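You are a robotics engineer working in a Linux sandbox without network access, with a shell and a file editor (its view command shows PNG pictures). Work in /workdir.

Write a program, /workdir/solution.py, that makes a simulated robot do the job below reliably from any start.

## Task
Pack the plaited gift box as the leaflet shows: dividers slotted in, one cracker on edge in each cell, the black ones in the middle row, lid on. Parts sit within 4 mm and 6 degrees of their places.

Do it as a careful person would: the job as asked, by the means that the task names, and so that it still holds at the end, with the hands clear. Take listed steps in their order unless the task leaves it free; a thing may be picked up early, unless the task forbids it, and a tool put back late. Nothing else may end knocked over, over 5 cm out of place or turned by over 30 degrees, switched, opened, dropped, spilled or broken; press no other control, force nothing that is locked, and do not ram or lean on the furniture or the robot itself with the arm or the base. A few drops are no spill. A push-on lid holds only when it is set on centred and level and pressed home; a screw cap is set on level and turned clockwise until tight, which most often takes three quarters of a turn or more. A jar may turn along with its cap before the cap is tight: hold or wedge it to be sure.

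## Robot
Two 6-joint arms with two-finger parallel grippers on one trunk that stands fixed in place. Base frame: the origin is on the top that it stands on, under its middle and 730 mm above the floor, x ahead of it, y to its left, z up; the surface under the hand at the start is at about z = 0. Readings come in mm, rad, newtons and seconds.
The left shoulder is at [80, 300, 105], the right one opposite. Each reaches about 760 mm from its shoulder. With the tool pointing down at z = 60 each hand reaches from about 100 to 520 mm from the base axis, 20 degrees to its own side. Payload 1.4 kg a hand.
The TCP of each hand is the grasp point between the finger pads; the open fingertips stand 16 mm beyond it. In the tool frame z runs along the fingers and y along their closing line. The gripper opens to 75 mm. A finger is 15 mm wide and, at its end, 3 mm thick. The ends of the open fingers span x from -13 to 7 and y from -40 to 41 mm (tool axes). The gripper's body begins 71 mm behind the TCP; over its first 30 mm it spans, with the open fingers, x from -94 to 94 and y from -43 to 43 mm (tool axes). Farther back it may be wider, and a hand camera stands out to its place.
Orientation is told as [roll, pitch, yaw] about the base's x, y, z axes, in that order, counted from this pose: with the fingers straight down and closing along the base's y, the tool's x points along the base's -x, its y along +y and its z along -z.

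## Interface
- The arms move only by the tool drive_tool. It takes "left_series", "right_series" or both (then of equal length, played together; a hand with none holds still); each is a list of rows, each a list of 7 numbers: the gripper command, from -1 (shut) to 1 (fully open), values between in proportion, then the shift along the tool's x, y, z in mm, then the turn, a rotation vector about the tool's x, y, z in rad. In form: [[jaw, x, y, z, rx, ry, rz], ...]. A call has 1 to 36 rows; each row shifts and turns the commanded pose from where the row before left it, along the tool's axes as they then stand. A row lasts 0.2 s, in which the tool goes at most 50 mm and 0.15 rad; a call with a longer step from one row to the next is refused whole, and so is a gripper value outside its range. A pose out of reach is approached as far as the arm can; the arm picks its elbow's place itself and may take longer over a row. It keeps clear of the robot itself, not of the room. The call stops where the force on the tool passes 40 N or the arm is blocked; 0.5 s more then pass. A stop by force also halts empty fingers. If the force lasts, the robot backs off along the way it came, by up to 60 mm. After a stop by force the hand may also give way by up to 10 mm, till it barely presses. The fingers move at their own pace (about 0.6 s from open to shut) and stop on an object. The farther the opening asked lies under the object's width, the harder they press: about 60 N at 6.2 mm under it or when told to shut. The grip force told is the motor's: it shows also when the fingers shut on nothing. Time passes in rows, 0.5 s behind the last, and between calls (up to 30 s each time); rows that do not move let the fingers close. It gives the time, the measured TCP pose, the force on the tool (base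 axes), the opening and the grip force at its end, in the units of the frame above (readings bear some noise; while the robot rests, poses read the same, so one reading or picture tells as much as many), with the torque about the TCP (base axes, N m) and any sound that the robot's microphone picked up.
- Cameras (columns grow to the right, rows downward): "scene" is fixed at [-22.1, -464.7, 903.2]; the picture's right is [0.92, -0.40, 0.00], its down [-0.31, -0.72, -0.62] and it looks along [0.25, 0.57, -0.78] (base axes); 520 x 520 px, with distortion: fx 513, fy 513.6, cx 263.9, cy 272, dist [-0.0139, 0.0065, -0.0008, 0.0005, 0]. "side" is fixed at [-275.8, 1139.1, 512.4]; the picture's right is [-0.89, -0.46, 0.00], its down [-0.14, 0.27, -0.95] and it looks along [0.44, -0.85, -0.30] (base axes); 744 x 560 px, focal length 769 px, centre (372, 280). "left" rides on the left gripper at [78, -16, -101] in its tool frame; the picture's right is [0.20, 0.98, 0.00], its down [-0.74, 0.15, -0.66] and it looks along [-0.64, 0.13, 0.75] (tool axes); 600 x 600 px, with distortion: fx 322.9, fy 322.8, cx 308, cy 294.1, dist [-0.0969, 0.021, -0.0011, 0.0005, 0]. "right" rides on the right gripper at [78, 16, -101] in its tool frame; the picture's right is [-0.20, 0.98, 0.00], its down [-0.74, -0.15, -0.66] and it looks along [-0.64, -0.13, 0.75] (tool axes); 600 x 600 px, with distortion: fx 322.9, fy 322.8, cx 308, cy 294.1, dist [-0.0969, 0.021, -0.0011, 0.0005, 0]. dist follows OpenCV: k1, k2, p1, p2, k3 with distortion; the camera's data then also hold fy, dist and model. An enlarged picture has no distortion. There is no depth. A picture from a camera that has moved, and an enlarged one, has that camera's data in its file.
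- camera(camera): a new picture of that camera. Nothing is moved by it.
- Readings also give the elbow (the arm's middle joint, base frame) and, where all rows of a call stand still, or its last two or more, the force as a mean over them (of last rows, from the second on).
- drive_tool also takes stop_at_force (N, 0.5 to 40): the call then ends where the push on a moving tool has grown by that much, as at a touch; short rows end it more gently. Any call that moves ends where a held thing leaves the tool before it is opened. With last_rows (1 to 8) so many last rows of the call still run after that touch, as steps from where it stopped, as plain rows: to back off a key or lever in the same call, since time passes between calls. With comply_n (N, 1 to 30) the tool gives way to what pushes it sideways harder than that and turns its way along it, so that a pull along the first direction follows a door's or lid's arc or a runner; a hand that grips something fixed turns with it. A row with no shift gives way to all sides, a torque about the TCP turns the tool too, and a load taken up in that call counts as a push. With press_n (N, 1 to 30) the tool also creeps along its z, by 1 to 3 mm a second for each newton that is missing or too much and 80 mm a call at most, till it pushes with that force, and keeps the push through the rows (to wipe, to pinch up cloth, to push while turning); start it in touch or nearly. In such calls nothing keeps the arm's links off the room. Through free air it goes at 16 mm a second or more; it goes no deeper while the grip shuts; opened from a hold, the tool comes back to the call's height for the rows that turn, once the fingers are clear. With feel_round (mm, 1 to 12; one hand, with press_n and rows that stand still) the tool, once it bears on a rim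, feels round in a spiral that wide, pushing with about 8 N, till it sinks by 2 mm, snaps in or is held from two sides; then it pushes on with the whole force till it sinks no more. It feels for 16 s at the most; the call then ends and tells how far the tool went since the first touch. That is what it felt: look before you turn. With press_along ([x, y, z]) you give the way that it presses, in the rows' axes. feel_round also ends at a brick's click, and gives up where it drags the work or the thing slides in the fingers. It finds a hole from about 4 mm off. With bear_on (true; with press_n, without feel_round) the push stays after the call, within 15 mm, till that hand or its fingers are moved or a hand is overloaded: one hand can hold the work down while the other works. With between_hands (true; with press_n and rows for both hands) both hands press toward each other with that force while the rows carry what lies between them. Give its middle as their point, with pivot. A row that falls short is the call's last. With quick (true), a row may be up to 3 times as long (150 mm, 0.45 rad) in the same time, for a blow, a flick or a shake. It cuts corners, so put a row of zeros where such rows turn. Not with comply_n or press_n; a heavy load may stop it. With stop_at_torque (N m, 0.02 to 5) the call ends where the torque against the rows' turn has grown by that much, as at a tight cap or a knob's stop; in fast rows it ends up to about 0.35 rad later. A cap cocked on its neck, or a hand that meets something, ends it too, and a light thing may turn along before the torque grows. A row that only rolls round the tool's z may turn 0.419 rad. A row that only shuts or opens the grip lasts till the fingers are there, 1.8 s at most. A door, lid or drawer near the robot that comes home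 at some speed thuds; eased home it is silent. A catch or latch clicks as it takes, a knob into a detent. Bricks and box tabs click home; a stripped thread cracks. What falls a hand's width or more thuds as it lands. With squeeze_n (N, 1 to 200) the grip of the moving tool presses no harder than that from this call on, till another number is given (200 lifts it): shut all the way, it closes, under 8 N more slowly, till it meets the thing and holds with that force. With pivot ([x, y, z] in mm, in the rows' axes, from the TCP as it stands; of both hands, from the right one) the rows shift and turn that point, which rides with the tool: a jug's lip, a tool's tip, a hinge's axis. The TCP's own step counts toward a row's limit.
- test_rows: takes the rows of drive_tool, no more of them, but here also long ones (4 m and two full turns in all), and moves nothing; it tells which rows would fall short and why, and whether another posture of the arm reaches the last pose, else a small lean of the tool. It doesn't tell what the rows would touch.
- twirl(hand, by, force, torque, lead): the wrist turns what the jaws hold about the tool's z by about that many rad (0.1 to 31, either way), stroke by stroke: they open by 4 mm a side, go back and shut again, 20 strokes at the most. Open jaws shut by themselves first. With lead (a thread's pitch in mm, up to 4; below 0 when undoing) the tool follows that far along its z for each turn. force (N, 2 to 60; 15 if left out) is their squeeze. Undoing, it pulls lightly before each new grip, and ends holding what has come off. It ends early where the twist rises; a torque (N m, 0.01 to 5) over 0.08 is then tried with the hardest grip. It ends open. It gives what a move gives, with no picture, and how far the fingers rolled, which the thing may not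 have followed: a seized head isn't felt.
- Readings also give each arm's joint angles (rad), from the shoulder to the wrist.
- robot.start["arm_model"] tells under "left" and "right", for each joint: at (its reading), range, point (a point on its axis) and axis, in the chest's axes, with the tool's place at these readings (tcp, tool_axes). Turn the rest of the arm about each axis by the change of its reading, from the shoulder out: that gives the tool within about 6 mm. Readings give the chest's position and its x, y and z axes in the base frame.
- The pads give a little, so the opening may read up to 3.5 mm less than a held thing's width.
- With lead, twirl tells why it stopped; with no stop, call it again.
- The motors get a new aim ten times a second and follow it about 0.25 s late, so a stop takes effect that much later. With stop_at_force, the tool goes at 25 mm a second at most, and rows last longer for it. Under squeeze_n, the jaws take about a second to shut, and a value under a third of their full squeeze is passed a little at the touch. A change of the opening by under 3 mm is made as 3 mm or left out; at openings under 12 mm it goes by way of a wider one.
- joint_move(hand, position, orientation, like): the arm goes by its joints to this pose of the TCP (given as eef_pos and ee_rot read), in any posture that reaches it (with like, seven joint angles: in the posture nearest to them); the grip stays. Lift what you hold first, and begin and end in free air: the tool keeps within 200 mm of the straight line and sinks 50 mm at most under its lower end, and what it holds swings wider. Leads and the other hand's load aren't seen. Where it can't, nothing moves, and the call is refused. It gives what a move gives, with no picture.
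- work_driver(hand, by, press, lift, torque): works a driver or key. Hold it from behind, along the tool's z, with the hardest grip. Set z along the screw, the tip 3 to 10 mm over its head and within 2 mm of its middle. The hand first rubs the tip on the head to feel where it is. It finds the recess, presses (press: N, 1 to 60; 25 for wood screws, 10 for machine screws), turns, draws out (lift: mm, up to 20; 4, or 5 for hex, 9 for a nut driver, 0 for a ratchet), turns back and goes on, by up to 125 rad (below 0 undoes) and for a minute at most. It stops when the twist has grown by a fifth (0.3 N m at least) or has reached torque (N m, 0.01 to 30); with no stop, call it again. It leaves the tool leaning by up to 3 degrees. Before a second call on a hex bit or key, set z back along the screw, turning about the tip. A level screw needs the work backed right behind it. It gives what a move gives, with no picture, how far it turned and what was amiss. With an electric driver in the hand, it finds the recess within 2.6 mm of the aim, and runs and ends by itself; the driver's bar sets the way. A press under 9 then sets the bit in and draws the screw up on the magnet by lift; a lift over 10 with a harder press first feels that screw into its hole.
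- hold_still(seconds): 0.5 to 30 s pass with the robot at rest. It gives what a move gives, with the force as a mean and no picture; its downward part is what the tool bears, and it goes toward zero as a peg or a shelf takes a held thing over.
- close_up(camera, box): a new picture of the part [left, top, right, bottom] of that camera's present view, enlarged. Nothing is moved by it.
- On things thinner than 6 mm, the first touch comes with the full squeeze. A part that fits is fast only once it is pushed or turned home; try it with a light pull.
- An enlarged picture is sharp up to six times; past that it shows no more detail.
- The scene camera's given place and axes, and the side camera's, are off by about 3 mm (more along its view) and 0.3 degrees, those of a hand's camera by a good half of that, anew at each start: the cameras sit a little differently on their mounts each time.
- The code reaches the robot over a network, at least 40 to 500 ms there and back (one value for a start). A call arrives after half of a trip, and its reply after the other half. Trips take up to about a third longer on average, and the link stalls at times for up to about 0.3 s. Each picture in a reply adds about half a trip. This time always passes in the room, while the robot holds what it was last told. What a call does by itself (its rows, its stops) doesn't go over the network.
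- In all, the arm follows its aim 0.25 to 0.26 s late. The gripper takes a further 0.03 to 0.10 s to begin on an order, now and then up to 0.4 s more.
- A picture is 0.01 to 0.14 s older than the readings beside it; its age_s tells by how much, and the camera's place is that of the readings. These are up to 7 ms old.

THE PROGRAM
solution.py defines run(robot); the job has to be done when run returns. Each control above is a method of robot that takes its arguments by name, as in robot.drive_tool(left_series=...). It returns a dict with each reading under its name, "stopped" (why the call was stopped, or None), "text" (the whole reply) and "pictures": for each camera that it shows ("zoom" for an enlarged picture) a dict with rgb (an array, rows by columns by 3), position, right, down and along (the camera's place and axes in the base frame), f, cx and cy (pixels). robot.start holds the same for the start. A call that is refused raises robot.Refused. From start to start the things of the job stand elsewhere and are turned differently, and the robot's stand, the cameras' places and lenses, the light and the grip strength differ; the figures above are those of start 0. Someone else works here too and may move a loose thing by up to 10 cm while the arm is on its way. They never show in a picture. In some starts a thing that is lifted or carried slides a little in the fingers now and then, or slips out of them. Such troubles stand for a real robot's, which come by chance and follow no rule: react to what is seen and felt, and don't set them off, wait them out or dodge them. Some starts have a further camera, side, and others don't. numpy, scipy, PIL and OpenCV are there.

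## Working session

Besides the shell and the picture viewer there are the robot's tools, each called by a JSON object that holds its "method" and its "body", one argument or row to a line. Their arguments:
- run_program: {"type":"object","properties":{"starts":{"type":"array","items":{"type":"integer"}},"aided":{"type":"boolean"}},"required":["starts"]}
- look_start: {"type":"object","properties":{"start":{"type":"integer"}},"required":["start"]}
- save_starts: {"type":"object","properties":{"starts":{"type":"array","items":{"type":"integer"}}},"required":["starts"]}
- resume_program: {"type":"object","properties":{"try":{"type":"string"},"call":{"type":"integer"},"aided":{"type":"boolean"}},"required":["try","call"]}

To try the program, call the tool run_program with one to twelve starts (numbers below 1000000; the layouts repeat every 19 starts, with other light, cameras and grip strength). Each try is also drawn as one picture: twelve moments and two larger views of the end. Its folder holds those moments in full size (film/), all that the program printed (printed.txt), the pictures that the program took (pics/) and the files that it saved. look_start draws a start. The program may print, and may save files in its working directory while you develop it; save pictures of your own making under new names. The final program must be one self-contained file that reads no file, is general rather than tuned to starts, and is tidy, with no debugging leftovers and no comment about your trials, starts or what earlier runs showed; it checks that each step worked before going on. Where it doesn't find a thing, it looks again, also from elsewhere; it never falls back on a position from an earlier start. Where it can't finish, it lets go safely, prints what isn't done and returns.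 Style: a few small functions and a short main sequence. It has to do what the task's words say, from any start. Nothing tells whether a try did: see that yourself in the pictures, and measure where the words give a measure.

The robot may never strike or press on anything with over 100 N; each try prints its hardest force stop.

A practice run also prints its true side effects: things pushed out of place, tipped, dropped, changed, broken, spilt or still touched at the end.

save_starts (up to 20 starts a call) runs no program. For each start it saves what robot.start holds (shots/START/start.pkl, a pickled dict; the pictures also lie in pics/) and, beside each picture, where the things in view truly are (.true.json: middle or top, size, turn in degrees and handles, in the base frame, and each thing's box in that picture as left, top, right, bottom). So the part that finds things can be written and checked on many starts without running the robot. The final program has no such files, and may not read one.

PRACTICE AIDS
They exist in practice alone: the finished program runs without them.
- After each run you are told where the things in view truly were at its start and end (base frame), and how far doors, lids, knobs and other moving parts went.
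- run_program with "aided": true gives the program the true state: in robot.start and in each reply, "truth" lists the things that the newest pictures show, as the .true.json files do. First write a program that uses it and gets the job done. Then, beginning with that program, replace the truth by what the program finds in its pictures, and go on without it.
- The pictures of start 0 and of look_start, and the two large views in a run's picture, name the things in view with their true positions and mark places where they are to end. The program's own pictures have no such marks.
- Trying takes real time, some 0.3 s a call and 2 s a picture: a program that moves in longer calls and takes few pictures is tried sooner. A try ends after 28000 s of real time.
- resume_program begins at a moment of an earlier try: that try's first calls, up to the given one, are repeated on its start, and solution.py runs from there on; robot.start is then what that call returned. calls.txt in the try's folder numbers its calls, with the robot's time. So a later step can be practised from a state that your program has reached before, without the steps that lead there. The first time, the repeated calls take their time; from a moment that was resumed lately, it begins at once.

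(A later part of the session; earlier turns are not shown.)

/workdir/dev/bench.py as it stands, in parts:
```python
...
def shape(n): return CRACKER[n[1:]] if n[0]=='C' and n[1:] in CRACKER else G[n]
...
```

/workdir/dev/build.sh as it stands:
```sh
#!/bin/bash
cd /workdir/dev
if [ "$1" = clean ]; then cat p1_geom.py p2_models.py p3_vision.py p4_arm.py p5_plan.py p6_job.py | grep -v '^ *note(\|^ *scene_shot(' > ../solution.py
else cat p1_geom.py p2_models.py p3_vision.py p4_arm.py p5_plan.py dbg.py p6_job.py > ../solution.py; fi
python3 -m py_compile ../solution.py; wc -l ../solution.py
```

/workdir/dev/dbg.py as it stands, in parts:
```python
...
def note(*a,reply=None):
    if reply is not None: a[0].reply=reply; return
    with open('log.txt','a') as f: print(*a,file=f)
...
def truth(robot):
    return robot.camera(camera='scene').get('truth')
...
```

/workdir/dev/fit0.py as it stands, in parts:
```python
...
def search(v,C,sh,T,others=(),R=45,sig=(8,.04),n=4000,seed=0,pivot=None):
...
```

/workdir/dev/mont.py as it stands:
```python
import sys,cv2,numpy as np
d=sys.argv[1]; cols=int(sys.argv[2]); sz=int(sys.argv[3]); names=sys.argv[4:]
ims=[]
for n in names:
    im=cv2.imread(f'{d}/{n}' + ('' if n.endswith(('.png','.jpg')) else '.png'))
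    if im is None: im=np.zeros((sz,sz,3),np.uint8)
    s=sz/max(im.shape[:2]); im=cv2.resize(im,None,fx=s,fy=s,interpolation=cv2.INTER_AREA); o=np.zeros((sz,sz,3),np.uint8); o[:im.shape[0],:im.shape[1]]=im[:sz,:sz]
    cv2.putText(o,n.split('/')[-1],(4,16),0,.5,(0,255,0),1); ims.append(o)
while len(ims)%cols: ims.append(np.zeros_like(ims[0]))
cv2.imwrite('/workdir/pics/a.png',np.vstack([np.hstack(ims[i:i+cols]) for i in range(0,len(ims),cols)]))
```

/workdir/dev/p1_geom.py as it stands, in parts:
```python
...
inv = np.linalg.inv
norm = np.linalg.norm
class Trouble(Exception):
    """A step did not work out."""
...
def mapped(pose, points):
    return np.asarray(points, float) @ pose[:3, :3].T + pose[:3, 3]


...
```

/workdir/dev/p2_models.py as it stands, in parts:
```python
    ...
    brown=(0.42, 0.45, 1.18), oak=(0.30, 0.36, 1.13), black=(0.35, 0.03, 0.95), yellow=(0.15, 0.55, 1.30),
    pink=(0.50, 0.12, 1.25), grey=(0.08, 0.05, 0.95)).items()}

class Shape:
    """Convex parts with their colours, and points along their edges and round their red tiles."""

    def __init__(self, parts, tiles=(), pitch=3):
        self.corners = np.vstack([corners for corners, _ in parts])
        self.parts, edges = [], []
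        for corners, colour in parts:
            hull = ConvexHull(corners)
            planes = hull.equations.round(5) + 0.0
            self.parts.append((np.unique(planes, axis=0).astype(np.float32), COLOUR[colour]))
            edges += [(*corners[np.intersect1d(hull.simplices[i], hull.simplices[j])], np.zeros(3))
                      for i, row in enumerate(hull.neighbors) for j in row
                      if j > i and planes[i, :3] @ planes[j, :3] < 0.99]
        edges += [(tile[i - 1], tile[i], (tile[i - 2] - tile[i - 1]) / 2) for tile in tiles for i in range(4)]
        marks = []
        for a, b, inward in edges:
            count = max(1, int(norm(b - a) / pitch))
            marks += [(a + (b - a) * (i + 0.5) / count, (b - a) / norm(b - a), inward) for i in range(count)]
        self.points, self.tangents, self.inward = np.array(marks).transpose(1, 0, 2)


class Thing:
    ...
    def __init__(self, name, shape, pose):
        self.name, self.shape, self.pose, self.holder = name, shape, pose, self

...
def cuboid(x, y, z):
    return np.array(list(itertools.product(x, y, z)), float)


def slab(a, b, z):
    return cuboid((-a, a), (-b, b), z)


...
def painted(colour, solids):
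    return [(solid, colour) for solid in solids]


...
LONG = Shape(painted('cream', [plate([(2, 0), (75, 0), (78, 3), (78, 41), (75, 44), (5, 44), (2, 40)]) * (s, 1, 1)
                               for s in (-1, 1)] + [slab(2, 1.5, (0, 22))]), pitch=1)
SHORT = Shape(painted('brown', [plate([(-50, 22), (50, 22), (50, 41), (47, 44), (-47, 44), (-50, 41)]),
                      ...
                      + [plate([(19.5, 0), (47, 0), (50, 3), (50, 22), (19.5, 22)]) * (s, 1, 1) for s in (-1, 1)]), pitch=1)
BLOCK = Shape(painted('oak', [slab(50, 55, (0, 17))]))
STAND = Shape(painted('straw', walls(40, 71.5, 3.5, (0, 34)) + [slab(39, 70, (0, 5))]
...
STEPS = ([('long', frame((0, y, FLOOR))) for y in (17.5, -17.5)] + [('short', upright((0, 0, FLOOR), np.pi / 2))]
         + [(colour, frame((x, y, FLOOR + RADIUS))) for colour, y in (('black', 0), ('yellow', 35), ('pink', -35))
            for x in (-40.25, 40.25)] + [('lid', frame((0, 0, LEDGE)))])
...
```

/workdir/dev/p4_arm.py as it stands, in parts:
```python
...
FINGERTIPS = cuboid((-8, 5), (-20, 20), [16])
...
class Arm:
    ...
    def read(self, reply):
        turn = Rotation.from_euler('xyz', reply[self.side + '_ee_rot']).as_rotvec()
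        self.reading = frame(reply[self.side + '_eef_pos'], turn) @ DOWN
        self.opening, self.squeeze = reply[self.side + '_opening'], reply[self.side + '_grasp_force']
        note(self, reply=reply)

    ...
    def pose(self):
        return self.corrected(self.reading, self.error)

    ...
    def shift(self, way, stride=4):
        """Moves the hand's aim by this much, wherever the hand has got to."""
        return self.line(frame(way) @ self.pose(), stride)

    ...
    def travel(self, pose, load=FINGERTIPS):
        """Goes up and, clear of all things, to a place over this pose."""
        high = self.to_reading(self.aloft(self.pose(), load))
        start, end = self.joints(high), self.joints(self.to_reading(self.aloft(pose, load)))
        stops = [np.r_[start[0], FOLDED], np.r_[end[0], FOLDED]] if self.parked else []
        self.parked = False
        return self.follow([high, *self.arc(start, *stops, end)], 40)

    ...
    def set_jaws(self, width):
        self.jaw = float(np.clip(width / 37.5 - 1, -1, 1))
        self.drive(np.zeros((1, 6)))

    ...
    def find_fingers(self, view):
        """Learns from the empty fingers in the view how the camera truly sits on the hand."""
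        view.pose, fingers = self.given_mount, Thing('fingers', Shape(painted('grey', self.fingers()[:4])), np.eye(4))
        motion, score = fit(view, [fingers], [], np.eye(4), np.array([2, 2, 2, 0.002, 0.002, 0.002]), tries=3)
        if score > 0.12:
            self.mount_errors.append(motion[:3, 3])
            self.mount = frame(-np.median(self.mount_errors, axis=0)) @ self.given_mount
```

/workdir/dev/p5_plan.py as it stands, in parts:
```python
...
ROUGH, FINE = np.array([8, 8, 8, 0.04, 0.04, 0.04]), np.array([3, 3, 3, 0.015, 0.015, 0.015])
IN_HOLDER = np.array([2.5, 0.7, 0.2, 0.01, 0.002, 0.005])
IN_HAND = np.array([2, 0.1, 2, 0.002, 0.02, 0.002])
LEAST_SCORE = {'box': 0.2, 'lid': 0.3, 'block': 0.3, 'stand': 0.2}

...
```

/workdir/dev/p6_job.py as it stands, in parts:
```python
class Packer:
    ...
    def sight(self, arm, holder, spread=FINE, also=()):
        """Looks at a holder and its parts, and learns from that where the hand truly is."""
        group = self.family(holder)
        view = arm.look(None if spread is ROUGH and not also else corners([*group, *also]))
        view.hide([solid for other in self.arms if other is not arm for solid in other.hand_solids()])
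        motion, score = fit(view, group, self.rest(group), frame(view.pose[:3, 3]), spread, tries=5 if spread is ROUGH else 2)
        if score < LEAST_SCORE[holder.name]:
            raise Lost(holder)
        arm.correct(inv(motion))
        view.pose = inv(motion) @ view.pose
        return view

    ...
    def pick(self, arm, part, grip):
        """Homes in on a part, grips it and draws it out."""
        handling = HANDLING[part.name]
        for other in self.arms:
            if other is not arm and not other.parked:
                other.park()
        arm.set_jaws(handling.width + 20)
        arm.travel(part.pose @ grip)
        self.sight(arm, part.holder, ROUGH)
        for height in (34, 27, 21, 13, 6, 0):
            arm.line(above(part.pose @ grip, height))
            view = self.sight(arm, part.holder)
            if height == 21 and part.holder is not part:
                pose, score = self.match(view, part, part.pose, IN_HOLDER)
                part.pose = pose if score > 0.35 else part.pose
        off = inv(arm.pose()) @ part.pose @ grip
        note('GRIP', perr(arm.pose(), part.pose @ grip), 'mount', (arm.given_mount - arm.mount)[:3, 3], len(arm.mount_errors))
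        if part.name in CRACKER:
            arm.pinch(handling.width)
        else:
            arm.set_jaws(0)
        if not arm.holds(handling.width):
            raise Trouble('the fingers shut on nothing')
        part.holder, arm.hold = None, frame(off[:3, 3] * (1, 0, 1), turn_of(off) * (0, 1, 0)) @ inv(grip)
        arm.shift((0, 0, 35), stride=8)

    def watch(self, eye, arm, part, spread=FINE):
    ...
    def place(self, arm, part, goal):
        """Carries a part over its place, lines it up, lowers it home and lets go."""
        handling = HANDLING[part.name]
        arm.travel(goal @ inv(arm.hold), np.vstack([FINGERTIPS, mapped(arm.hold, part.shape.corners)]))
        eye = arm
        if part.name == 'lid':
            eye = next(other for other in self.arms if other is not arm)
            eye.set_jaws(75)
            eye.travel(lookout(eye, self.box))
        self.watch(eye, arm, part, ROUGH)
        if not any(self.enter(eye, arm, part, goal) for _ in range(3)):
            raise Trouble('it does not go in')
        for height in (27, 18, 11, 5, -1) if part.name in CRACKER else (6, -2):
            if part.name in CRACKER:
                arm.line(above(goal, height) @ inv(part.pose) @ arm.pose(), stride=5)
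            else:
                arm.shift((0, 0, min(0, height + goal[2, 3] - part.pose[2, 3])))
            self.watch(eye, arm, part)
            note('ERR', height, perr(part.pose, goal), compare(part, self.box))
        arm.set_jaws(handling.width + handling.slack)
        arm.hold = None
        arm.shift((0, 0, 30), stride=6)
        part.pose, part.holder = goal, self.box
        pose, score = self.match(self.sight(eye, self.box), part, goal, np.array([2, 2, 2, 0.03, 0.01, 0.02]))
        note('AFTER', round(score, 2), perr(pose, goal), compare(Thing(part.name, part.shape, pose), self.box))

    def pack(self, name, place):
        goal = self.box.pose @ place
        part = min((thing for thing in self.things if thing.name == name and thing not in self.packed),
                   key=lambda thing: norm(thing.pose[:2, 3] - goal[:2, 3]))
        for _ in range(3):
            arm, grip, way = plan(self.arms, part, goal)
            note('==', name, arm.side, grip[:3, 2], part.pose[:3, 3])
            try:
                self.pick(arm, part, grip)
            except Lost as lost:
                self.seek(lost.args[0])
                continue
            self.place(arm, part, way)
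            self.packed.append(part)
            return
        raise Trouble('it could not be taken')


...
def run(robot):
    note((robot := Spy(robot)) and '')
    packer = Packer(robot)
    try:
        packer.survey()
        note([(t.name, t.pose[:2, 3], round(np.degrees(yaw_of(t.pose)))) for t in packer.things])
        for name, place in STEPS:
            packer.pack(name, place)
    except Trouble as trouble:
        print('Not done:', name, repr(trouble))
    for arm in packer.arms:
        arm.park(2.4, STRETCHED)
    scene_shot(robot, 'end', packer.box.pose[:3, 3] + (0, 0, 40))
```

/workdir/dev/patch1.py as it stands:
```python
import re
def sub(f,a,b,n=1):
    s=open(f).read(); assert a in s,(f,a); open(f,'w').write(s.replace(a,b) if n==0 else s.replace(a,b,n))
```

```bash
cd /workdir/dev; cat > /tmp/p.py <<'E'
from patch1 import sub
f='p2_models.py'
sub(f,"grey=(0.08, 0.05, 0.95))","grey=(0.02, 0.0, 1.03), shade=(0.30, 0.30, 0.85))")
sub(f,"def __init__(self, parts, tiles=(), pitch=3):","def __init__(self, parts, tiles=()):")
sub(f,"max(1, int(norm(b - a) / pitch))","max(3, int(norm(b - a) / 3))")
sub(f,", pitch=1)",")",0)
sub(f,"BLOCK = Shape(painted('oak', [slab(50, 55, (0, 17))]))","""BLOCK = Shape(painted('oak', [cuboid((-50, 50), y, (0, 17)) * (1, s, 1) for y in ((2, 36), (40, 55.5)) for s in (-1, 1)])
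              + painted('shade', [slab(49, 2, (0, 15)) + (0, y, 0) for y in (-38, 0, 38)]))""")
f='p4_arm.py'
sub(f,"np.array([2, 2, 2, 0.002, 0.002, 0.002]), tries=3)\n        if score > 0.12:","np.array([2, 2, 2, 0.002, 0.002, 0.002]), tries=3, blur=2.5)\n        if score > 0.05:")
f='p5_plan.py'
sub(f,"IN_HAND = np.array([2, 0.1, 2,","IN_HAND = np.array([2, 0.8, 2,")
sub(f,"LEAST_SCORE = {'box': 0.2, 'lid': 0.3, 'block': 0.3, 'stand': 0.2}","LEAST_SCORE = {'box': 0.2, 'lid': 0.3, 'block': 0.24, 'stand': 0.2}")
f='p6_job.py'
sub(f,"""        if score < LEAST_SCORE[holder.name]:""","""        if score < LEAST_SCORE[holder.name] * (1 if spread is ROUGH else 0.7):""")
sub(f,"""        off = inv(arm.pose()) @ part.pose @ grip
""","""        for _ in range(3):
            off = inv(arm.pose()) @ part.pose @ grip
            if abs(off[1, 3]) < 0.9:
                break
            arm.shift(arm.pose()[:3, 1] * off[1, 3])
            self.sight(arm, part.holder)
        off = inv(arm.pose()) @ part.pose @ grip
""")
sub(f,"""        arm.travel(goal @ inv(arm.hold), np.vstack([FINGERTIPS, mapped(arm.hold, part.shape.corners)]))
""","""        if not arm.travel(goal @ inv(arm.hold), np.vstack([FINGERTIPS, mapped(arm.hold, part.shape.corners)])):
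            raise Trouble('slipped in travel')
""")
sub(f,"""        arm.shift((0, 0, 35), stride=8)
""","""        if not arm.shift((0, 0, 35), stride=8):
            raise Trouble('slipped in lift')
""")
sub(f,"""        for name, place in STEPS:
            packer.pack(name, place)
""","""        for name, place in STEPS:
            try:
                packer.pack(name, place)
            except Trouble as trouble:
                print(name, repr(trouble)[:40], end='; ')
                note('TROUBLE', name, repr(trouble), [(t['name'], t['centre'], t['yaw'], t['tilt']) for t in truth(robot) or [] if name in t['name']])
                if name == 'lid' or 'slipped' not in repr(trouble):
                    break
                for arm in packer.arms:
                    arm.hold = None
                    arm.set_jaws(30)
                packer.things = [t for t in packer.things if t.holder]
""")
E
PYTHONPATH=. python3 /tmp/p.py && ./build.sh
```

```text
905 ../solution.py
```

{"method": "run_program", "body": {
  "starts": [0,1,3,4,5,7,8,9],
  "aided": true
}}

```text
start 0: the program ran to its end; ended at 605 s after 599 calls; force stops 0; side effects: gf black0 broken; picture: runs/021_start0/film.png
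truly, at the start (base frame, mm): plaited lid middle [433.0, -148.0, 36.0], turned -78.0 degrees; long cream divider middle [449.0, 294.0, 27.0], turned -95.0 degrees; long cream divider middle [487.0, 290.0, 27.0], turned -95.0 degrees; short brown divider middle [411.0, 297.0, 27.0], turned -95.0 degrees; black fried cracker middle [149.0, 237.0, 38.0], turned -73.0 degrees; yellow fried cracker middle [202.0, 254.0, 38.0], turned -73.0 degrees; pink fried cracker middle [255.0, 271.0, 38.0], turned -73.0 degrees; pink fried cracker middle [134.0, -159.0, 38.0], turned -60.0 degrees; black fried cracker middle [183.0, -131.0, 38.0], turned -60.0 degrees; yellow fried cracker middle [231.0, -102.0, 38.0], turned -60.0 degrees; slotted block middle [449.0, 294.0, 9.0], turned -95.0 degrees; orange crank wheel middle [308.0, 445.0, 23.0], turned -90.0 degrees; cooling stand middle [202.0, 254.0, 17.0], turned -73.0 degrees; clear lid middle [445.0, 490.0, 13.0], turned -90.0 degrees; brass bush middle [235.0, 470.0, 5.0], turned -90.0 degrees; plaited gift box middle [290.0, 70.0, 32.0], turned -90.0 degrees
truly, at the end (base frame, mm): plaited lid middle [291.0, 69.0, 78.0], turned -89.0 degrees; long cream divider middle [308.0, 69.0, 32.0], turned 91.0 degrees; long cream divider middle [272.0, 70.0, 32.0], turned 91.0 degrees; short brown divider middle [290.0, 69.0, 32.0], turned 179.0 degrees; black fried cracker middle [-8000.0, -850.0, -60730.0], turned -90.0 degrees; yellow fried cracker middle [326.0, 110.0, 44.0], turned -89.0 degrees; pink fried cracker middle [181.0, 89.0, 12.0], turned -25.0 degrees; pink fried cracker middle [256.0, 31.0, 43.0], turned -89.0 degrees; black fried cracker middle [292.0, 27.0, 44.0], turned -93.0 degrees; yellow fried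 cracker middle [324.0, 25.0, 44.0], turned -89.0 degrees

start 1: the program ran to its end; ended at 722 s after 583 calls; force stops 0; side effects: gf lid is still touched; picture: runs/021_start1/film.png
truly, at the start (base frame, mm): plaited lid middle [448.0, -90.0, 36.0], turned -80.0 degrees; long cream divider middle [439.0, 143.0, 27.0], turned -94.0 degrees; long cream divider middle [477.0, 141.0, 27.0], turned -94.0 degrees; short brown divider middle [401.0, 145.0, 27.0], turned -94.0 degrees; black fried cracker middle [176.0, 124.0, 38.0], turned -53.0 degrees; yellow fried cracker middle [221.0, 158.0, 38.0], turned -53.0 degrees; pink fried cracker middle [266.0, 191.0, 38.0], turned -53.0 degrees; pink fried cracker middle [190.0, -185.0, 38.0], turned -116.0 degrees; black fried cracker middle [240.0, -210.0, 38.0], turned -116.0 degrees; yellow fried cracker middle [290.0, -235.0, 38.0], turned -116.0 degrees; orange crank wheel middle [308.0, 345.0, 23.0], turned -90.0 degrees; clear lid middle [445.0, 390.0, 13.0], turned -90.0 degrees; slotted block middle [439.0, 143.0, 9.0], turned -94.0 degrees; white gear middle [320.0, 440.0, 6.0], turned -90.0 degrees; cooling stand middle [240.0, -210.0, 17.0], turned -116.0 degrees; brass bush middle [235.0, 370.0, 5.0], turned -90.0 degrees
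truly, at the end (base frame, mm): plaited lid middle [-416.0, 723.0, 153.0], turned 138.0 degrees; long cream divider middle [308.0, -28.0, 32.0], turned -90.0 degrees; long cream divider middle [274.0, -30.0, 32.0], turned -90.0 degrees; short brown divider middle [291.0, -29.0, 32.0], turned 3.0 degrees; black fried cracker middle [292.0, 10.0, 44.0], turned -90.0 degrees; yellow fried cracker middle [327.0, 11.0, 44.0], turned -90.0 degrees; pink fried cracker middle [255.0, 10.0, 44.0], turned -87.0 degrees; pink fried cracker middle [258.0, -68.0, 44.0], turned -89.0 degrees; black fried cracker middle [290.0, -67.0, 43.0], turned -88.0 degrees; yellow fried cracker middle [326.0, -63.0, 44.0], turned -82.0 degrees
lid Trouble('it does not go in');

start 3: the program ran to its end; ended at 157 s after 101 calls; force stops 0; side effects: gf long0 is still touched; picture: runs/021_start3/film.png
truly, at the start (base frame, mm): plaited lid middle [450.0, -299.0, 36.0], turned 100.0 degrees; long cream divider middle [464.0, 75.0, 27.0], turned -98.0 degrees; long cream divider middle [501.0, 70.0, 27.0], turned -98.0 degrees; short brown divider middle [426.0, 80.0, 27.0], turned -98.0 degrees; black fried cracker middle [134.0, 79.0, 38.0], turned -60.0 degrees; yellow fried cracker middle [183.0, 106.0, 38.0], turned -60.0 degrees; pink fried cracker middle [231.0, 134.0, 38.0], turned -60.0 degrees; pink fried cracker middle [198.0, -308.0, 38.0], turned -110.0 degrees; black fried cracker middle [251.0, -327.0, 38.0], turned -110.0 degrees; yellow fried cracker middle [304.0, -346.0, 38.0], turned -110.0 degrees; clear lid middle [445.0, 340.0, 13.0], turned -90.0 degrees; orange crank wheel middle [308.0, 295.0, 23.0], turned -90.0 degrees; white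 gear middle [320.0, 390.0, 6.0], turned -90.0 degrees; cooling stand middle [251.0, -327.0, 17.0], turned -110.0 degrees; brass bush middle [235.0, 320.0, 5.0], turned -90.0 degrees; red rubber pad middle [245.0, 395.0, 5.0], turned -90.0 degrees
truly, at the end (base frame, mm): plaited lid middle [450.0, -299.0, 36.0], turned 100.0 degrees; long cream divider middle [-411.0, 756.0, 157.0], turned 139.0 degrees; long cream divider middle [501.0, 70.0, 27.0], turned -98.0 degrees; short brown divider middle [426.0, 80.0, 27.0], turned -98.0 degrees; black fried cracker middle [134.0, 79.0, 38.0], turned -60.0 degrees; yellow fried cracker middle [183.0, 106.0, 38.0], turned -60.0 degrees; pink fried cracker middle [231.0, 134.0, 38.0], turned -60.0 degrees; pink fried cracker middle [198.0, -308.0, 38.0], turned -110.0 degrees; black fried cracker middle [251.0, -327.0, 38.0], turned -110.0 degrees; yellow fried cracker middle [304.0, -346.0, 38.0], turned -110.0 degrees
long Trouble('it does not go in');

start 4: the program ran to its end; ended at 694 s after 553 calls; force stops 0; side effects: gf lid is still touched; picture: runs/021_start4/film.png
truly, at the start (base frame, mm): plaited lid middle [468.0, -190.0, 36.0], turned -91.0 degrees; long cream divider middle [449.0, 171.0, 27.0], turned -76.0 degrees; long cream divider middle [486.0, 180.0, 27.0], turned -76.0 degrees; short brown divider middle [412.0, 162.0, 27.0], turned -76.0 degrees; black fried cracker middle [146.0, 217.0, 38.0], turned -103.0 degrees; yellow fried cracker middle [201.0, 205.0, 38.0], turned -103.0 degrees; pink fried cracker middle [256.0, 192.0, 38.0], turned -103.0 degrees; pink fried cracker middle [249.0, -229.0, 38.0], turned -71.0 degrees; black fried cracker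 middle [302.0, -211.0, 38.0], turned -71.0 degrees; yellow fried cracker middle [355.0, -193.0, 38.0], turned -71.0 degrees; cooling stand middle [302.0, -211.0, 17.0], turned -71.0 degrees; orange crank wheel middle [308.0, 395.0, 23.0], turned -90.0 degrees; slotted block middle [449.0, 171.0, 9.0], turned -76.0 degrees; clear lid middle [445.0, 440.0, 13.0], turned -90.0 degrees; brass bush middle [235.0, 420.0, 5.0], turned -90.0 degrees; white gear middle [320.0, 490.0, 6.0], turned -90.0 degrees
truly, at the end (base frame, mm): plaited lid middle [-430.0, -745.0, 139.0], turned 45.0 degrees; long cream divider middle [307.0, 19.0, 32.0], turned -90.0 degrees; long cream divider middle [272.0, 20.0, 32.0], turned -90.0 degrees; short brown divider middle [289.0, 19.0, 32.0], turned -1.0 degrees; black fried cracker middle [292.0, 61.0, 44.0], turned -90.0 degrees; yellow fried cracker middle [326.0, 60.0, 44.0], turned -91.0 degrees; pink fried cracker middle [254.0, 60.0, 44.0], turned -93.0 degrees; pink fried cracker middle [255.0, -20.0, 43.0], turned -90.0 degrees; black fried cracker middle [290.0, -19.0, 44.0], turned 90.0 degrees; yellow fried cracker middle [326.0, -20.0, 44.0], turned 90.0 degrees
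lid Trouble('it does not go in');

start 5: the program ran to its end; ended at 603 s after 575 calls; force stops 0; side effects: gf lid is still touched; picture: runs/021_start5/film.png
truly, at the start (base frame, mm): plaited lid middle [436.0, -359.0, 36.0], turned -91.0 degrees; long cream divider middle [463.0, 155.0, 27.0], turned -96.0 degrees; long cream divider middle [501.0, 151.0, 27.0], turned -96.0 degrees; short brown divider middle [425.0, 159.0, 27.0], turned -96.0 degrees; black fried cracker middle [162.0, 143.0, 38.0], turned -115.0 degrees; yellow fried cracker middle [212.0, 119.0, 38.0], turned -115.0 degrees; pink fried cracker middle [263.0, 95.0, 38.0], turned -115.0 degrees; pink fried cracker middle [199.0, -292.0, 38.0], turned -95.0 degrees; black fried cracker middle [255.0, -297.0, 38.0], turned -95.0 degrees; yellow fried cracker middle [311.0, -302.0, 38.0], turned -95.0 degrees; clear lid middle [445.0, 340.0, 13.0], turned -90.0 degrees; orange crank wheel middle [308.0, 295.0, 23.0], turned -90.0 degrees; white gear middle [320.0, 390.0, 6.0], turned -90.0 degrees; cooling stand middle [255.0, -297.0, 17.0], turned -95.0 degrees; slotted block middle [463.0, 155.0, 9.0], turned -96.0 degrees; brass bush middle [235.0, 320.0, 5.0], turned -90.0 degrees
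truly, at the end (base frame, mm): plaited lid middle [-424.0, -733.0, 140.0], turned -134.0 degrees; long cream divider middle [307.0, -81.0, 32.0], turned -91.0 degrees; long cream divider middle [273.0, -78.0, 32.0], turned -91.0 degrees; short brown divider middle [290.0, -80.0, 32.0], turned -6.0 degrees; black fried cracker middle [293.0, -39.0, 44.0], turned -91.0 degrees; yellow fried cracker middle [326.0, -41.0, 44.0], turned -91.0 degrees; pink fried cracker middle [258.0, -38.0, 45.0], turned -92.0 degrees; pink fried cracker middle [250.0, -115.0, 43.0], turned -91.0 degrees; black fried cracker middle [291.0, -118.0, 44.0], turned -91.0 degrees; yellow fried cracker middle [324.0, -119.0, 43.0], turned -91.0 degrees
lid Trouble('it does not go in');

start 7: the program ran to its end; ended at 641 s after 571 calls; force stops 0; side effects: gf lid is still touched; picture: runs/021_start7/film.png
truly, at the start (base frame, mm): plaited lid middle [461.0, -299.0, 36.0], turned -87.0 degrees; long cream divider middle [441.0, 134.0, 27.0], turned -79.0 degrees; long cream divider middle [478.0, 141.0, 27.0], turned -79.0 degrees; short brown divider middle [404.0, 127.0, 27.0], turned -79.0 degrees; black fried cracker middle [182.0, 162.0, 38.0], turned -96.0 degrees; yellow fried cracker middle [237.0, 156.0, 38.0], turned -96.0 degrees; pink fried cracker middle [293.0, 150.0, 38.0], turned -96.0 degrees; pink fried cracker middle [233.0, -325.0, 38.0], turned -57.0 degrees; black fried cracker middle [280.0, -294.0, 38.0], turned -57.0 degrees; yellow fried cracker middle [327.0, -263.0, 38.0], turned -57.0 degrees; clear lid middle [445.0, 340.0, 13.0], turned -90.0 degrees; orange crank wheel middle [308.0, 295.0, 23.0], turned -90.0 degrees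; cooling stand middle [280.0, -294.0, 17.0], turned -57.0 degrees; white gear middle [320.0, 390.0, 6.0], turned -90.0 degrees; brass bush middle [235.0, 320.0, 5.0], turned -90.0 degrees; slotted block middle [441.0, 134.0, 9.0], turned -79.0 degrees
truly, at the end (base frame, mm): plaited lid middle [-411.0, -744.0, 129.0], turned -138.0 degrees; long cream divider middle [308.0, -80.0, 32.0], turned -90.0 degrees; long cream divider middle [274.0, -78.0, 32.0], turned -90.0 degrees; short brown divider middle [291.0, -79.0, 32.0], turned -5.0 degrees; black fried cracker middle [291.0, -39.0, 44.0], turned -90.0 degrees; yellow fried cracker middle [327.0, -38.0, 44.0], turned -90.0 degrees; pink fried cracker middle [258.0, -38.0, 44.0], turned -90.0 degrees; pink fried cracker middle [259.0, -112.0, 44.0], turned 94.0 degrees; black fried cracker middle [289.0, -118.0, 44.0], turned 90.0 degrees; yellow fried cracker middle [326.0, -119.0, 44.0], turned 90.0 degrees
lid Trouble('it does not go in');

start 8: the program ran to its end; ended at 647 s after 513 calls; force stops 0; side effects: none; picture: runs/021_start8/film.png
truly, at the start (base frame, mm): plaited lid middle [446.0, -130.0, 36.0], turned -93.0 degrees; long cream divider middle [449.0, 124.0, 27.0], turned -101.0 degrees; long cream divider middle [486.0, 116.0, 27.0], turned -101.0 degrees; short brown divider middle [411.0, 131.0, 27.0], turned -101.0 degrees; black fried cracker middle [232.0, 200.0, 38.0], turned -122.0 degrees; yellow fried cracker middle [280.0, 170.0, 38.0], turned -122.0 degrees; pink fried cracker middle [327.0, 140.0, 38.0], turned -122.0 degrees; pink fried cracker middle [204.0, -206.0, 38.0], turned -106.0 degrees; black fried cracker middle [258.0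, -221.0, 38.0], turned -106.0 degrees; yellow fried cracker middle [312.0, -237.0, 38.0], turned -106.0 degrees; orange crank wheel middle [308.0, 345.0, 23.0], turned -90.0 degrees; clear lid middle [445.0, 390.0, 13.0], turned -90.0 degrees; cooling stand middle [258.0, -221.0, 17.0], turned -106.0 degrees; white gear middle [320.0, 440.0, 6.0], turned -90.0 degrees; cooling stand middle [280.0, 170.0, 17.0], turned -122.0 degrees; slotted block middle [449.0, 124.0, 9.0], turned -101.0 degrees
truly, at the end (base frame, mm): plaited lid middle [292.0, -31.0, 78.0], turned -90.0 degrees; long cream divider middle [309.0, -31.0, 32.0], turned -90.0 degrees; long cream divider middle [274.0, -31.0, 32.0], turned -90.0 degrees; short brown divider middle [292.0, -31.0, 32.0], turned 0.0 degrees; black fried cracker middle [292.0, 10.0, 44.0], turned -90.0 degrees; yellow fried cracker middle [327.0, 10.0, 44.0], turned -90.0 degrees; pink fried cracker middle [257.0, 8.0, 44.0], turned 90.0 degrees; black fried cracker middle [291.0, -69.0, 44.0], turned -90.0 degrees; yellow fried cracker middle [325.0, -69.0, 44.0], turned -90.0 degrees

start 9: the program ran to its end; ended at 784 s after 547 calls; force stops 0; side effects: gf lid is still touched; picture: runs/021_start9/film.png
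truly, at the start (base frame, mm): plaited lid middle [442.0, -306.0, 36.0], turned -97.0 degrees; long cream divider middle [453.0, 121.0, 27.0], turned -88.0 degrees; long cream divider middle [491.0, 122.0, 27.0], turned -88.0 degrees; short brown divider middle [415.0, 119.0, 27.0], turned -88.0 degrees; black fried cracker middle [134.0, 72.0, 38.0], turned -81.0 degrees; yellow fried cracker middle [190.0, 80.0, 38.0], turned -81.0 degrees; pink fried cracker middle [245.0, 89.0, 38.0], turned -81.0 degrees; pink fried cracker middle [220.0, -317.0, 38.0], turned -66.0 degrees; black fried cracker middle [271.0, -294.0, 38.0], turned -66.0 degrees; yellow fried cracker middle [322.0, -271.0, 38.0], turned -66.0 degrees; clear lid middle [445.0, 340.0, 13.0], turned -90.0 degrees; orange crank wheel middle [308.0, 295.0, 23.0], turned -90.0 degrees; white gear middle [320.0, 390.0, 6.0], turned -90.0 degrees; cooling stand middle [271.0, -294.0, 17.0], turned -66.0 degrees; brass bush middle [235.0, 320.0, 5.0], turned -90.0 degrees; slotted block middle [453.0, 121.0, 9.0], turned -88.0 degrees
truly, at the end (base frame, mm): plaited lid middle [-433.0, -744.0, 143.0], turned 41.0 degrees; long cream divider middle [308.0, -80.0, 32.0], turned -90.0 degrees; long cream divider middle [273.0, -78.0, 32.0], turned -90.0 degrees; short brown divider middle [290.0, -79.0, 32.0], turned -5.0 degrees; black fried cracker middle [292.0, -41.0, 44.0], turned -90.0 degrees; yellow fried cracker middle [325.0, -39.0, 44.0], turned -90.0 degrees; pink fried cracker middle [258.0, -39.0, 44.0], turned -90.0 degrees; pink fried cracker middle [258.0, -113.0, 44.0], turned 95.0 degrees; black fried cracker middle [290.0, -119.0, 44.0], turned 90.0 degrees; yellow fried cracker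 middle [325.0, -120.0, 44.0], turned 88.0 degrees
lid Trouble('it does not go in');
```

```bash
cd /workdir; cat > dev/rep.py <<'E'
import re,sys,numpy as np
np.set_printoptions(precision=1,suppress=True,linewidth=200)
num=lambda s:[float(x) for x in s.split()]
for run in sys.argv[1:]:
    print(run); S=open(f'runs/{run}/log.txt').read().split('\n== ')[1:]
    for s in S:
        L=s.split('\n'); E=[l for l in L if l.startswith('ERR')]; te=[num(re.search(r'true-est \[(.*?)\]',l).group(1)) for l in E[:6] if 'true-est' in l]
        g=[l for l in L if l.startswith('GRIP')]; a=[l for l in L if l.startswith('AFTER')]
        T=[w for l in L if l.startswith('      T') for w in re.findall(r'(\w+\(.*?\)y\S+ t\d+)',l) if w.startswith(L[0].split()[0])]
        print(' ',L[0].split()[0][:5].ljust(5),L[0].split()[1][0],'n',len(E),'te',np.mean(te,0) if te else '','last',np.array(num(re.search(r'\[(.*?)\]',E[-1]).group(1)))[:3] if E else '',T[-1][len(L[0].split()[0]):] if T else '',[l[:150] for l in L if l.startswith('TROUBLE') or 'stopped' in l] or '')
E
python3 dev/rep.py 021_start{0,1,3,5,7,9} | sed 's/ \+/ /g' | cut -c1-260
```

```text
021_start0
 long l n 11 te [-0.9 -0.1 0.1] last [ 0.9 -0.2 2. ] (17,-2,32)y90 t0 
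 long l n 11 te [-1.2 0.1 -2.5] last [-1.2 -0.2 3.8] (-18,-2,32)y90 t0 
 short l n 11 te [0.3 0.7 2.4] last [ 0.2 0.4 -1. ] (-1,-2,32)y180 t0 
 black l n 14 te [ -2.6 -20. -28.2] last [ 1.3 10.5 9.2] [' l t213 n4 sum [ 0.3 7.4 13.1] at [291.5 116.3 165.9] F [-1.8, 1.0, -1.6] op 22.0 0.0 stopped in row 1 (left hand): the held thing left the tool; th']
 black l n 14 te [4.1 0.5 1.3] last [0.2 0.7 1.5] (1,-45,43)y-91 t90 
 yello l n 14 te [ 0.2 0.3 -1.6] last [-0.5 0.7 1.7] (36,39,43)y-90 t90 
 yello l n 14 te [ 1.9 -0.7 -1.1] last [ 2.5 -1.2 6.1] (33,-46,43)y-91 t90 
 pink l n 14 te [0.1 0.8 6.9] last [ 2.5 18. -4. ] 
 pink l n 35 te [ 2. 1.2 -0.1] last [-1.1 0.3 2.1] (-36,-38,43)y-90 t90 
 lid r n 34 te [ 2.7 1.5 -1.6] last [-2.8 -2.5 4.8] (1,-1,78)y-89 t0 
021_start1
 long l n 11 te [ 0.3 0.4 -0.2] last [0.2 0.5 1.8] (19,-1,32)y-90 t0 
 long l n 11 te [ 0.6 -0.1 1.2] last [0.9 0.1 0.1] (-17,-2,32)y-90 t0 
 short l n 11 te [-1.7 0.5 2.1] last [ 0.3 -0.8 -0.1] (0,-2,32)y0 t0 
 black l n 14 te [-0.5 -0.1 0.9] last [ 0.6 0.2 -0.4] (1,38,43)y-90 t90 
 black r n 25 te [-0.5 -0.2 1.2] last [-0.9 -0.1 0.2] (-1,-40,44)y-90 t90 
 yello l n 14 te [-0.5 -0.6 0.3] last [-0.1 0.3 0.6] (35,40,43)y-90 t90 
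 yello r n 14 te [-0.2 -0.3 1.2] last [ 0.1 -0.6 1.1] (33,-39,43)y-89 t90 
 pink l n 14 te [-0. -0.4 2.1] last [ 0.2 -0. -1.5] (-36,39,43)y-90 t90 
 pink r n 14 te [-1. 0.7 0.8] last [-1.6 -1.3 0.3] (-34,-39,43)y-90 t90 
 lid l n 30 te [-8. 3.1 -6.2] last [-0.2 -1.1 24.8] (-706,753,153)y138 t2 ["TROUBLE lid Trouble('it does not go in') [('plaited lid', [292.0, -25.0, 94.0], -93.0, 0)]"]
021_start3
 long l n 34 te [19.2 -0.6 -1. ] last [ 1.8 0.4 46.9] ["TROUBLE long Trouble('it does not go in') [('long cream divider', [307.0, -101.0, 78.0], -90.0, 2), ('long cream divider', [501.0, 70.0, 27.0], -98.0,"]
021_start5
 long l n 12 te [ 0.8 0.1 -0.5] last [0.1 0.5 1.3] (17,-1,32)y-90 t1 
 long l n 11 te [0.3 0. 2.9] last [ 0.7 1.3 -1.2] (-18,-2,32)y-90 t0 
 short l n 25 te [-1.4 -0.2 2.4] last [-1. 0.6 -0.8] (-1,-1,32)y0 t0 
 black r n 14 te [-1.7 0. 2.2] last [-0.6 1. 0.8] (1,40,43)y-90 t90 
 black r n 14 te [-0.6 -0.4 1.8] last [ 0.2 0.8 -0.3] (0,-39,43)y-90 t90 
 yello r n 14 te [0.4 0.9 0.6] last [ 0.9 0.9 -0.2] (35,39,43)y-90 t90 
 yello r n 14 te [-0.1 0.1 3.1] last [ 0.2 -0.1 0.4] (33,-40,43)y-90 t90 
 pink r n 14 te [-3. 1.4 -1.1] last [ 1.5 -0.2 1.3] (-36,42,43)y-90 t90 
 pink r n 14 te [-3.9 2.3 -0.4] last [1.7 0.2 3.8] (-33,-38,43)y-90 t90 
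 lid r n 33 te [-2.5 -0.4 -1.8] last [ 1. 0.3 16.7] (-714,-653,140)y-134 t36 ["TROUBLE lid Trouble('it does not go in') [('plaited lid', [290.0, -81.0, 94.0], 91.0, 1)]"]
021_start7
 long l n 12 te [ 1. 0.1 -0.4] last [-0.1 0.7 0.8] (19,1,32)y-90 t0 
 long l n 11 te [-0.9 -1. 3. ] last [0.9 0.6 2.2] (-17,1,32)y-90 t0 
 short l n 11 te [-0.2 -0.2 1.9] last [ 0.7 1.2 -0.9] (2,1,32)y0 t0 
 black l n 14 te [-0.1 0.1 1.3] last [0.4 0. 0.3] (1,41,43)y-90 t90 
 black r n 14 te [0. 1.8 0.9] last [-1.2 0.8 0.6] (0,-40,44)y91 t90 
 yello r n 14 te [-1.6 2. -0.5] last [-1.4 1.1 2.8] (37,42,43)y-89 t90 
 yello r n 14 te [-0.6 1. 0.8] last [-0.1 0.6 0.1] (36,-39,43)y90 t90 
 pink r n 14 te [-1.2 1.8 1.5] last [-1.4 0.6 1.2] (-33,42,44)y-90 t90 
 pink r n 14 te [ 2. -0.4 -4.2] last [ 0.3 -0.9 3.3] (-35,-38,43)y90 t90 
 lid r n 33 te [-0.8 -1.1 0.5] last [ 1.3 -0.7 16.4] (-701,-664,129)y-138 t39 ["TROUBLE lid Trouble('it does not go in') [('plaited lid', [293.0, -77.0, 96.0], 91.0, 2)]"]
021_start9
 long l n 11 te [ 0.6 0.2 -0.8] last [-0.4 0. 1.8] (18,0,32)y-90 t0 
 long l n 11 te [0.7 0.2 0.1] last [0.8 0.3 0.9] (-17,-1,32)y-90 t0 
 short l n 11 te [-0.8 -0.6 2.4] last [-0.7 -0.7 -1.6] (0,-1,32)y0 t0 
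 black l n 14 te [0.7 0.2 1.2] last [ 1.6 0.1 -0.6] (1,38,43)y-90 t90 
 black r n 14 te [-0.3 0.2 2.5] last [ 0.2 -0.4 -0.9] (0,-40,43)y91 t90 
 yello r n 14 te [ 2.2 -2.2 1. ] last [-0.1 -0.1 1.3] (35,41,43)y-90 t90 
 yello r n 14 te [ 0.8 -0.3 1.3] last [ 1.1 -0.1 0.2] (35,-36,43)y90 t90 
 pink r n 14 te [2.5 1.2 4.2] last [ 0.3 -0.4 -1.2] (-37,38,43)y-90 t90 
 pink r n 14 te [ 1.2 -0.4 0.6] last [ 0.7 -0.9 0.4] (-32,-38,43)y90 t90 
 lid r n 33 te [1.8 0.5 0.1] last [-1. -0.1 15.8] (-723,-664,143)y41 t43 ["TROUBLE lid Trouble('it does not go in') [('plaited lid', [292.0, -79.0, 94.0], -89.0, 1)]"]
```

```bash
cd /workdir; grep -E "fit 0(0[2-9]|1[0-2])|GRIP|^ERR (77|70)" runs/021_start3/log.txt | head -18| cut -c1-130; echo; awk '/^== black/{c++} c==1' runs/021_start0/log.txt | grep -v "fing\|^  l t" | cut -c1-130 | head -36
```

```text
   fit 002 block          sc 0.33 n 772 d [8.7 7.9 5.4] [-1.4 -2.8  0.7]
   fit 003 block          sc 0.31 n 662 d [-1.  -1.  -2.2] [-0.5 -0.7 -0.1]
   fit 004 block          sc 0.30 n 609 d [-0.8 -0.4  0.2] [-0.2 -0.1 -0.1]
   fit 005 block          sc 0.30 n 613 d [ 0.1 -1.3  0.3] [-0.2  0.  -0. ]
   fit 005 long           sc 0.42 n 179 d [-0.8  0.2 -0. ] [0.2 0.  0. ]
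   fit 006 block          sc 0.29 n 584 d [-0.8 -0.8 -0.1] [-0.1  0.  -0.2]
   fit 007 block          sc 0.29 n 571 d [-0.2 -1.1  0.1] [-0.1 -0.1  0.1]
   fit 008 block          sc 0.29 n 557 d [-0.4 -2.1 -0.8] [-0.1  0.1 -0.1]
GRIP [ 2.5  0.6 -4.5 -0.3  0.1  0.1] mount [-0.1 -0.1  1.8] 7
   fit 009 box            sc 0.38 n 1096 d [-16.6 -19.2  -2. ] [-3.4 -0.6  0.6]
   fit 009 long           sc 0.37 n 90 d [ 0.4 -0.8  0.1] [-0. -0. -0.]
   fit 010 box            sc 0.42 n 1126 d [ 3.4 -1.6  1.3] [-0.   1.5 -0.2]
   fit 010 long           sc 0.21 n 89 d [ 0.1 -0.8 -0.3] [-0.  -0.1  0. ]
ERR 77 [-3.5  1.8 75.3  1.8  0.3  0.6] true-est [19.3 -0.8 -0.7] y1 t2
   fit 011 box            sc 0.44 n 1097 d [ 2.   0.5 -0.5] [0.1 0.4 0.1]
   fit 011 long           sc 0.21 n 89 d [ 0.1 -0.8 -0.3] [-0.  -0.1  0. ]
ERR 70 [ 1.2 -1.7 74.4  0.7 -0.6 -0.1] true-est [19.  -0.4 -1.1] y0 t1
   fit 012 box            sc 0.44 n 1123 d [ 1.1  0.1 -0. ] [0.1 0.1 0.1]

== black left [ 0.  0. -1.] [150.6 237.6  38.5]
   fit 062 stand          sc 0.36 n 681 d [-1.3  0.4  2.9] [-0.3  0.2 -0.1]
   fit 063 stand          sc 0.31 n 651 d [ 0.2 -1.1 -1.6] [-0.1  0.1  0.5]
   fit 064 stand          sc 0.30 n 637 d [-0.4 -0.3 -0.1] [ 0.1 -0.1  0. ]
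   fit 065 stand          sc 0.30 n 654 d [-0.1 -0.3 -0.4] [-0.  -0.1 -0.2]
   fit 065 black          sc 0.25 n 90 d [-2.8  0.  -0. ] [-0.1 -0.  -0. ]
   fit 066 stand          sc 0.28 n 635 d [ 0.4  0.9 -0.2] [-0.1  0.2 -0.1]
   fit 067 stand          sc 0.27 n 630 d [0.6 0.4 0.2] [-0.2  0.2  0. ]
   fit 068 stand          sc 0.27 n 620 d [-0.8 -0.6 -0.3] [ 0.1 -0.2  0.1]
   fit 069 stand          sc 0.27 n 639 d [-0.4  0.  -0. ] [-0.  -0.1  0. ]
   fit 070 stand          sc 0.27 n 604 d [0.3 0.1 0.1] [-0.   0.1 -0. ]
   fit 071 stand          sc 0.26 n 624 d [ 0.1 -0.  -0. ] [-0.  0.  0.]
GRIP [ 0.2  1.4 -6.9 -0.6  0.4  0.6] mount [-0.   1.9  0. ] 33
      T pink(-34,201,38)y-73 t90
   fit 072 short          sc 0.41 n 1332 d [ 1.7 -2.7  0.1] [ 0.5  0.3 -0.2]
   fit 072 black          sc 0.17 n 70 d [-1.9 -0.5 -2.6] [-0.   0.5 -0. ]
      T long(-19,-2,32)y90 t1
   fit 073 short          sc 0.33 n 1377 d [-1.4 -0.1 -1.7] [ 0.1 -0.3  0. ]
   fit 073 black          sc 0.03 n 60 d [-0.1 -0.  -0.1] [-0.  0.  0.]
ERR 72 [ 3.1 -2.  86.1  3.5 -4.2  0.3] 
   fit 074 short          sc 0.32 n 1395 d [-2.2  0.7  1.4] [-0.1 -0.4 -0. ]
   fit 074 black          sc 0.04 n 53 d [-0.2  0.  -0.2] [-0.  0. -0.]
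ERR 65 [ 0.8  0.7 63.4 -0.2 -0.  -0. ] 
   fit 075 short          sc 0.33 n 1348 d [-0.6  0.3 -0.2] [-0.1 -0.2  0.1]
   fit 075 black          sc 0.03 n 54 d [ 0. -0.  0.] [-0. -0.  0.]
ERR 59 [-0.3 -0.  58.6 -0.6  0.2 -0. ] 
   fit 076 short          sc 0.35 n 1352 d [ 0.1 -0.3 -0.1] [-0.  -0.  -0.1]
   fit 076 black          sc 0.03 n 60 d [-0.  0. -0.] [ 0.  0. -0.]
ERR 54 [-0.5  0.  53.  -0.2 -0.1  0. ] true-est [ -2.4 -19.7 -31.1] y1 t178
   fit 077 short          sc 0.35 n 1349 d [ 0.2 -0.1 -0.4] [-0.1  0.1 -0. ]
   fit 077 black          sc 0.03 n 60 d [-0.1 -0.  -0.1] [-0.  0. -0.]
ERR 50 [ 0.1  0.4 51.6  0.1 -0.1  0. ] true-est [ -3.1 -20.2 -29.6] y1 t178
   fit 078 short          sc 0.35 n 1322 d [ 0.6 -0.3  0.3] [ 0.1  0.2 -0.1]
   fit 078 black          sc 0.03 n 59 d [ 0. -0.  0.] [ 0. -0.  0.]
ERR 46 [-0.7  0.3 46.1  0.3  0.1  0.1] true-est [ -2.2 -20.2 -23.9] y1 t178
   fit 079 short          sc 0.35 n 1281 d [-0.8 -0.2  0.2] [-0.  -0.2  0.1]
```

```bash
cd /workdir; awk '/^== black/{c++} c==1' runs/021_start0/log.txt | grep  "^  l t" | cut -c1-170 | sed -n 3,19p; python3 dev/mont.py runs 3 500 021_start3/v002.jpg 021_start3/v008.jpg 021_start3/v011.jpg 021_start0/v071.jpg 021_start0/v072.jpg 021_start0/v074.jpg
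```

```text
  l t197 n1 sum [ 3.1 -2.5  4.5] at [149.8 241.6 105.3] F [0.1, -1.2, 1.0] op 43.0 0.1  
  l t198 n1 sum [-1.6  2.4  9. ] at [151.4 241.9  98.6] F [-1.0, 0.7, 0.3] op 43.0 0.0  
  l t199 n1 sum [-0.8 -0.1  7.2] at [151.9 240.9  91.2] F [0.2, -0.7, 0.8] op 43.0 0.1  
  l t200 n1 sum [ 0.1 -0.5  8. ] at [150.8 240.6  83. ] F [1.3, 0.9, 0.3] op 43.0 0.0  
  l t201 n1 sum [0.8 1.2 6.6] at [152.6 241.6  78.5] F [2.3, -0.9, 3.2] op 43.0 0.0  
  l t202 n1 sum [ 0.1 -0.7  7.7] at [152.2 241.8  77.5] F [2.1, -0.1, 3.6] op 43.0 0.0  
  l t203 n1 sum [-0.  -1.5  0.1] at [152.6 242.1  77.7] F [3.3, -0.9, 4.9] op 43.0 0.1  
  l t204 n1 sum [-0.  -1.6  0.1] at [152.8 242.1  77.6] F [3.2, -0.4, 4.8] op 43.0 0.1  
  l t206 n1 sum [-0.  -1.5  0.1] at [152.7 242.1  77.5] F [2.3, -1.4, 4.9] op 43.0 0.0  
  l t207 n1 sum [0. 0. 0.] at [152.7 242.2  77.3] F [2.2, -0.2, 4.1] op 27.0 0.1  
  l t208 n1 sum [0. 0. 0.] at [153.1 242.9  76.8] F [1.8, 0.0, 4.9] op 22.8 5.1  
  l t209 n5 sum [ -0.2  -1.  -35. ] at [152.7 243.4 106.3] F [-1.7, -0.6, -0.3] op 22.8 4.7  
  l t212 n11 sum [-150.2  120.5  -33.1] at [290.4 115.1 166.2] F [-0.8, 0.4, -1.0] op 22.6 4.1  
  l t213 n4 sum [ 0.3  7.4 13.1] at [291.5 116.3 165.9] F [-1.8, 1.0, -1.6] op 22.0 0.0 stopped in row 1 (left hand): the held thing left the tool; the commanded pose is 
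  l t215 n5 sum [ 1.4  4.8 20.6] at [295.7 116.1 146.7] F [-0.4, -0.2, -0.4] op 22.0 0.1  
  l t217 n1 sum [ 0.8 -0.6  4.4] at [297.  116.5 140.3] F [1.2, -0.6, -0.5] op 22.0 0.0  
  l t218 n1 sum [-0.1 -0.1  4.7] at [296.8 116.5 134.8] F [0.1, -0.1, -1.0] op 22.0 0.0  
```

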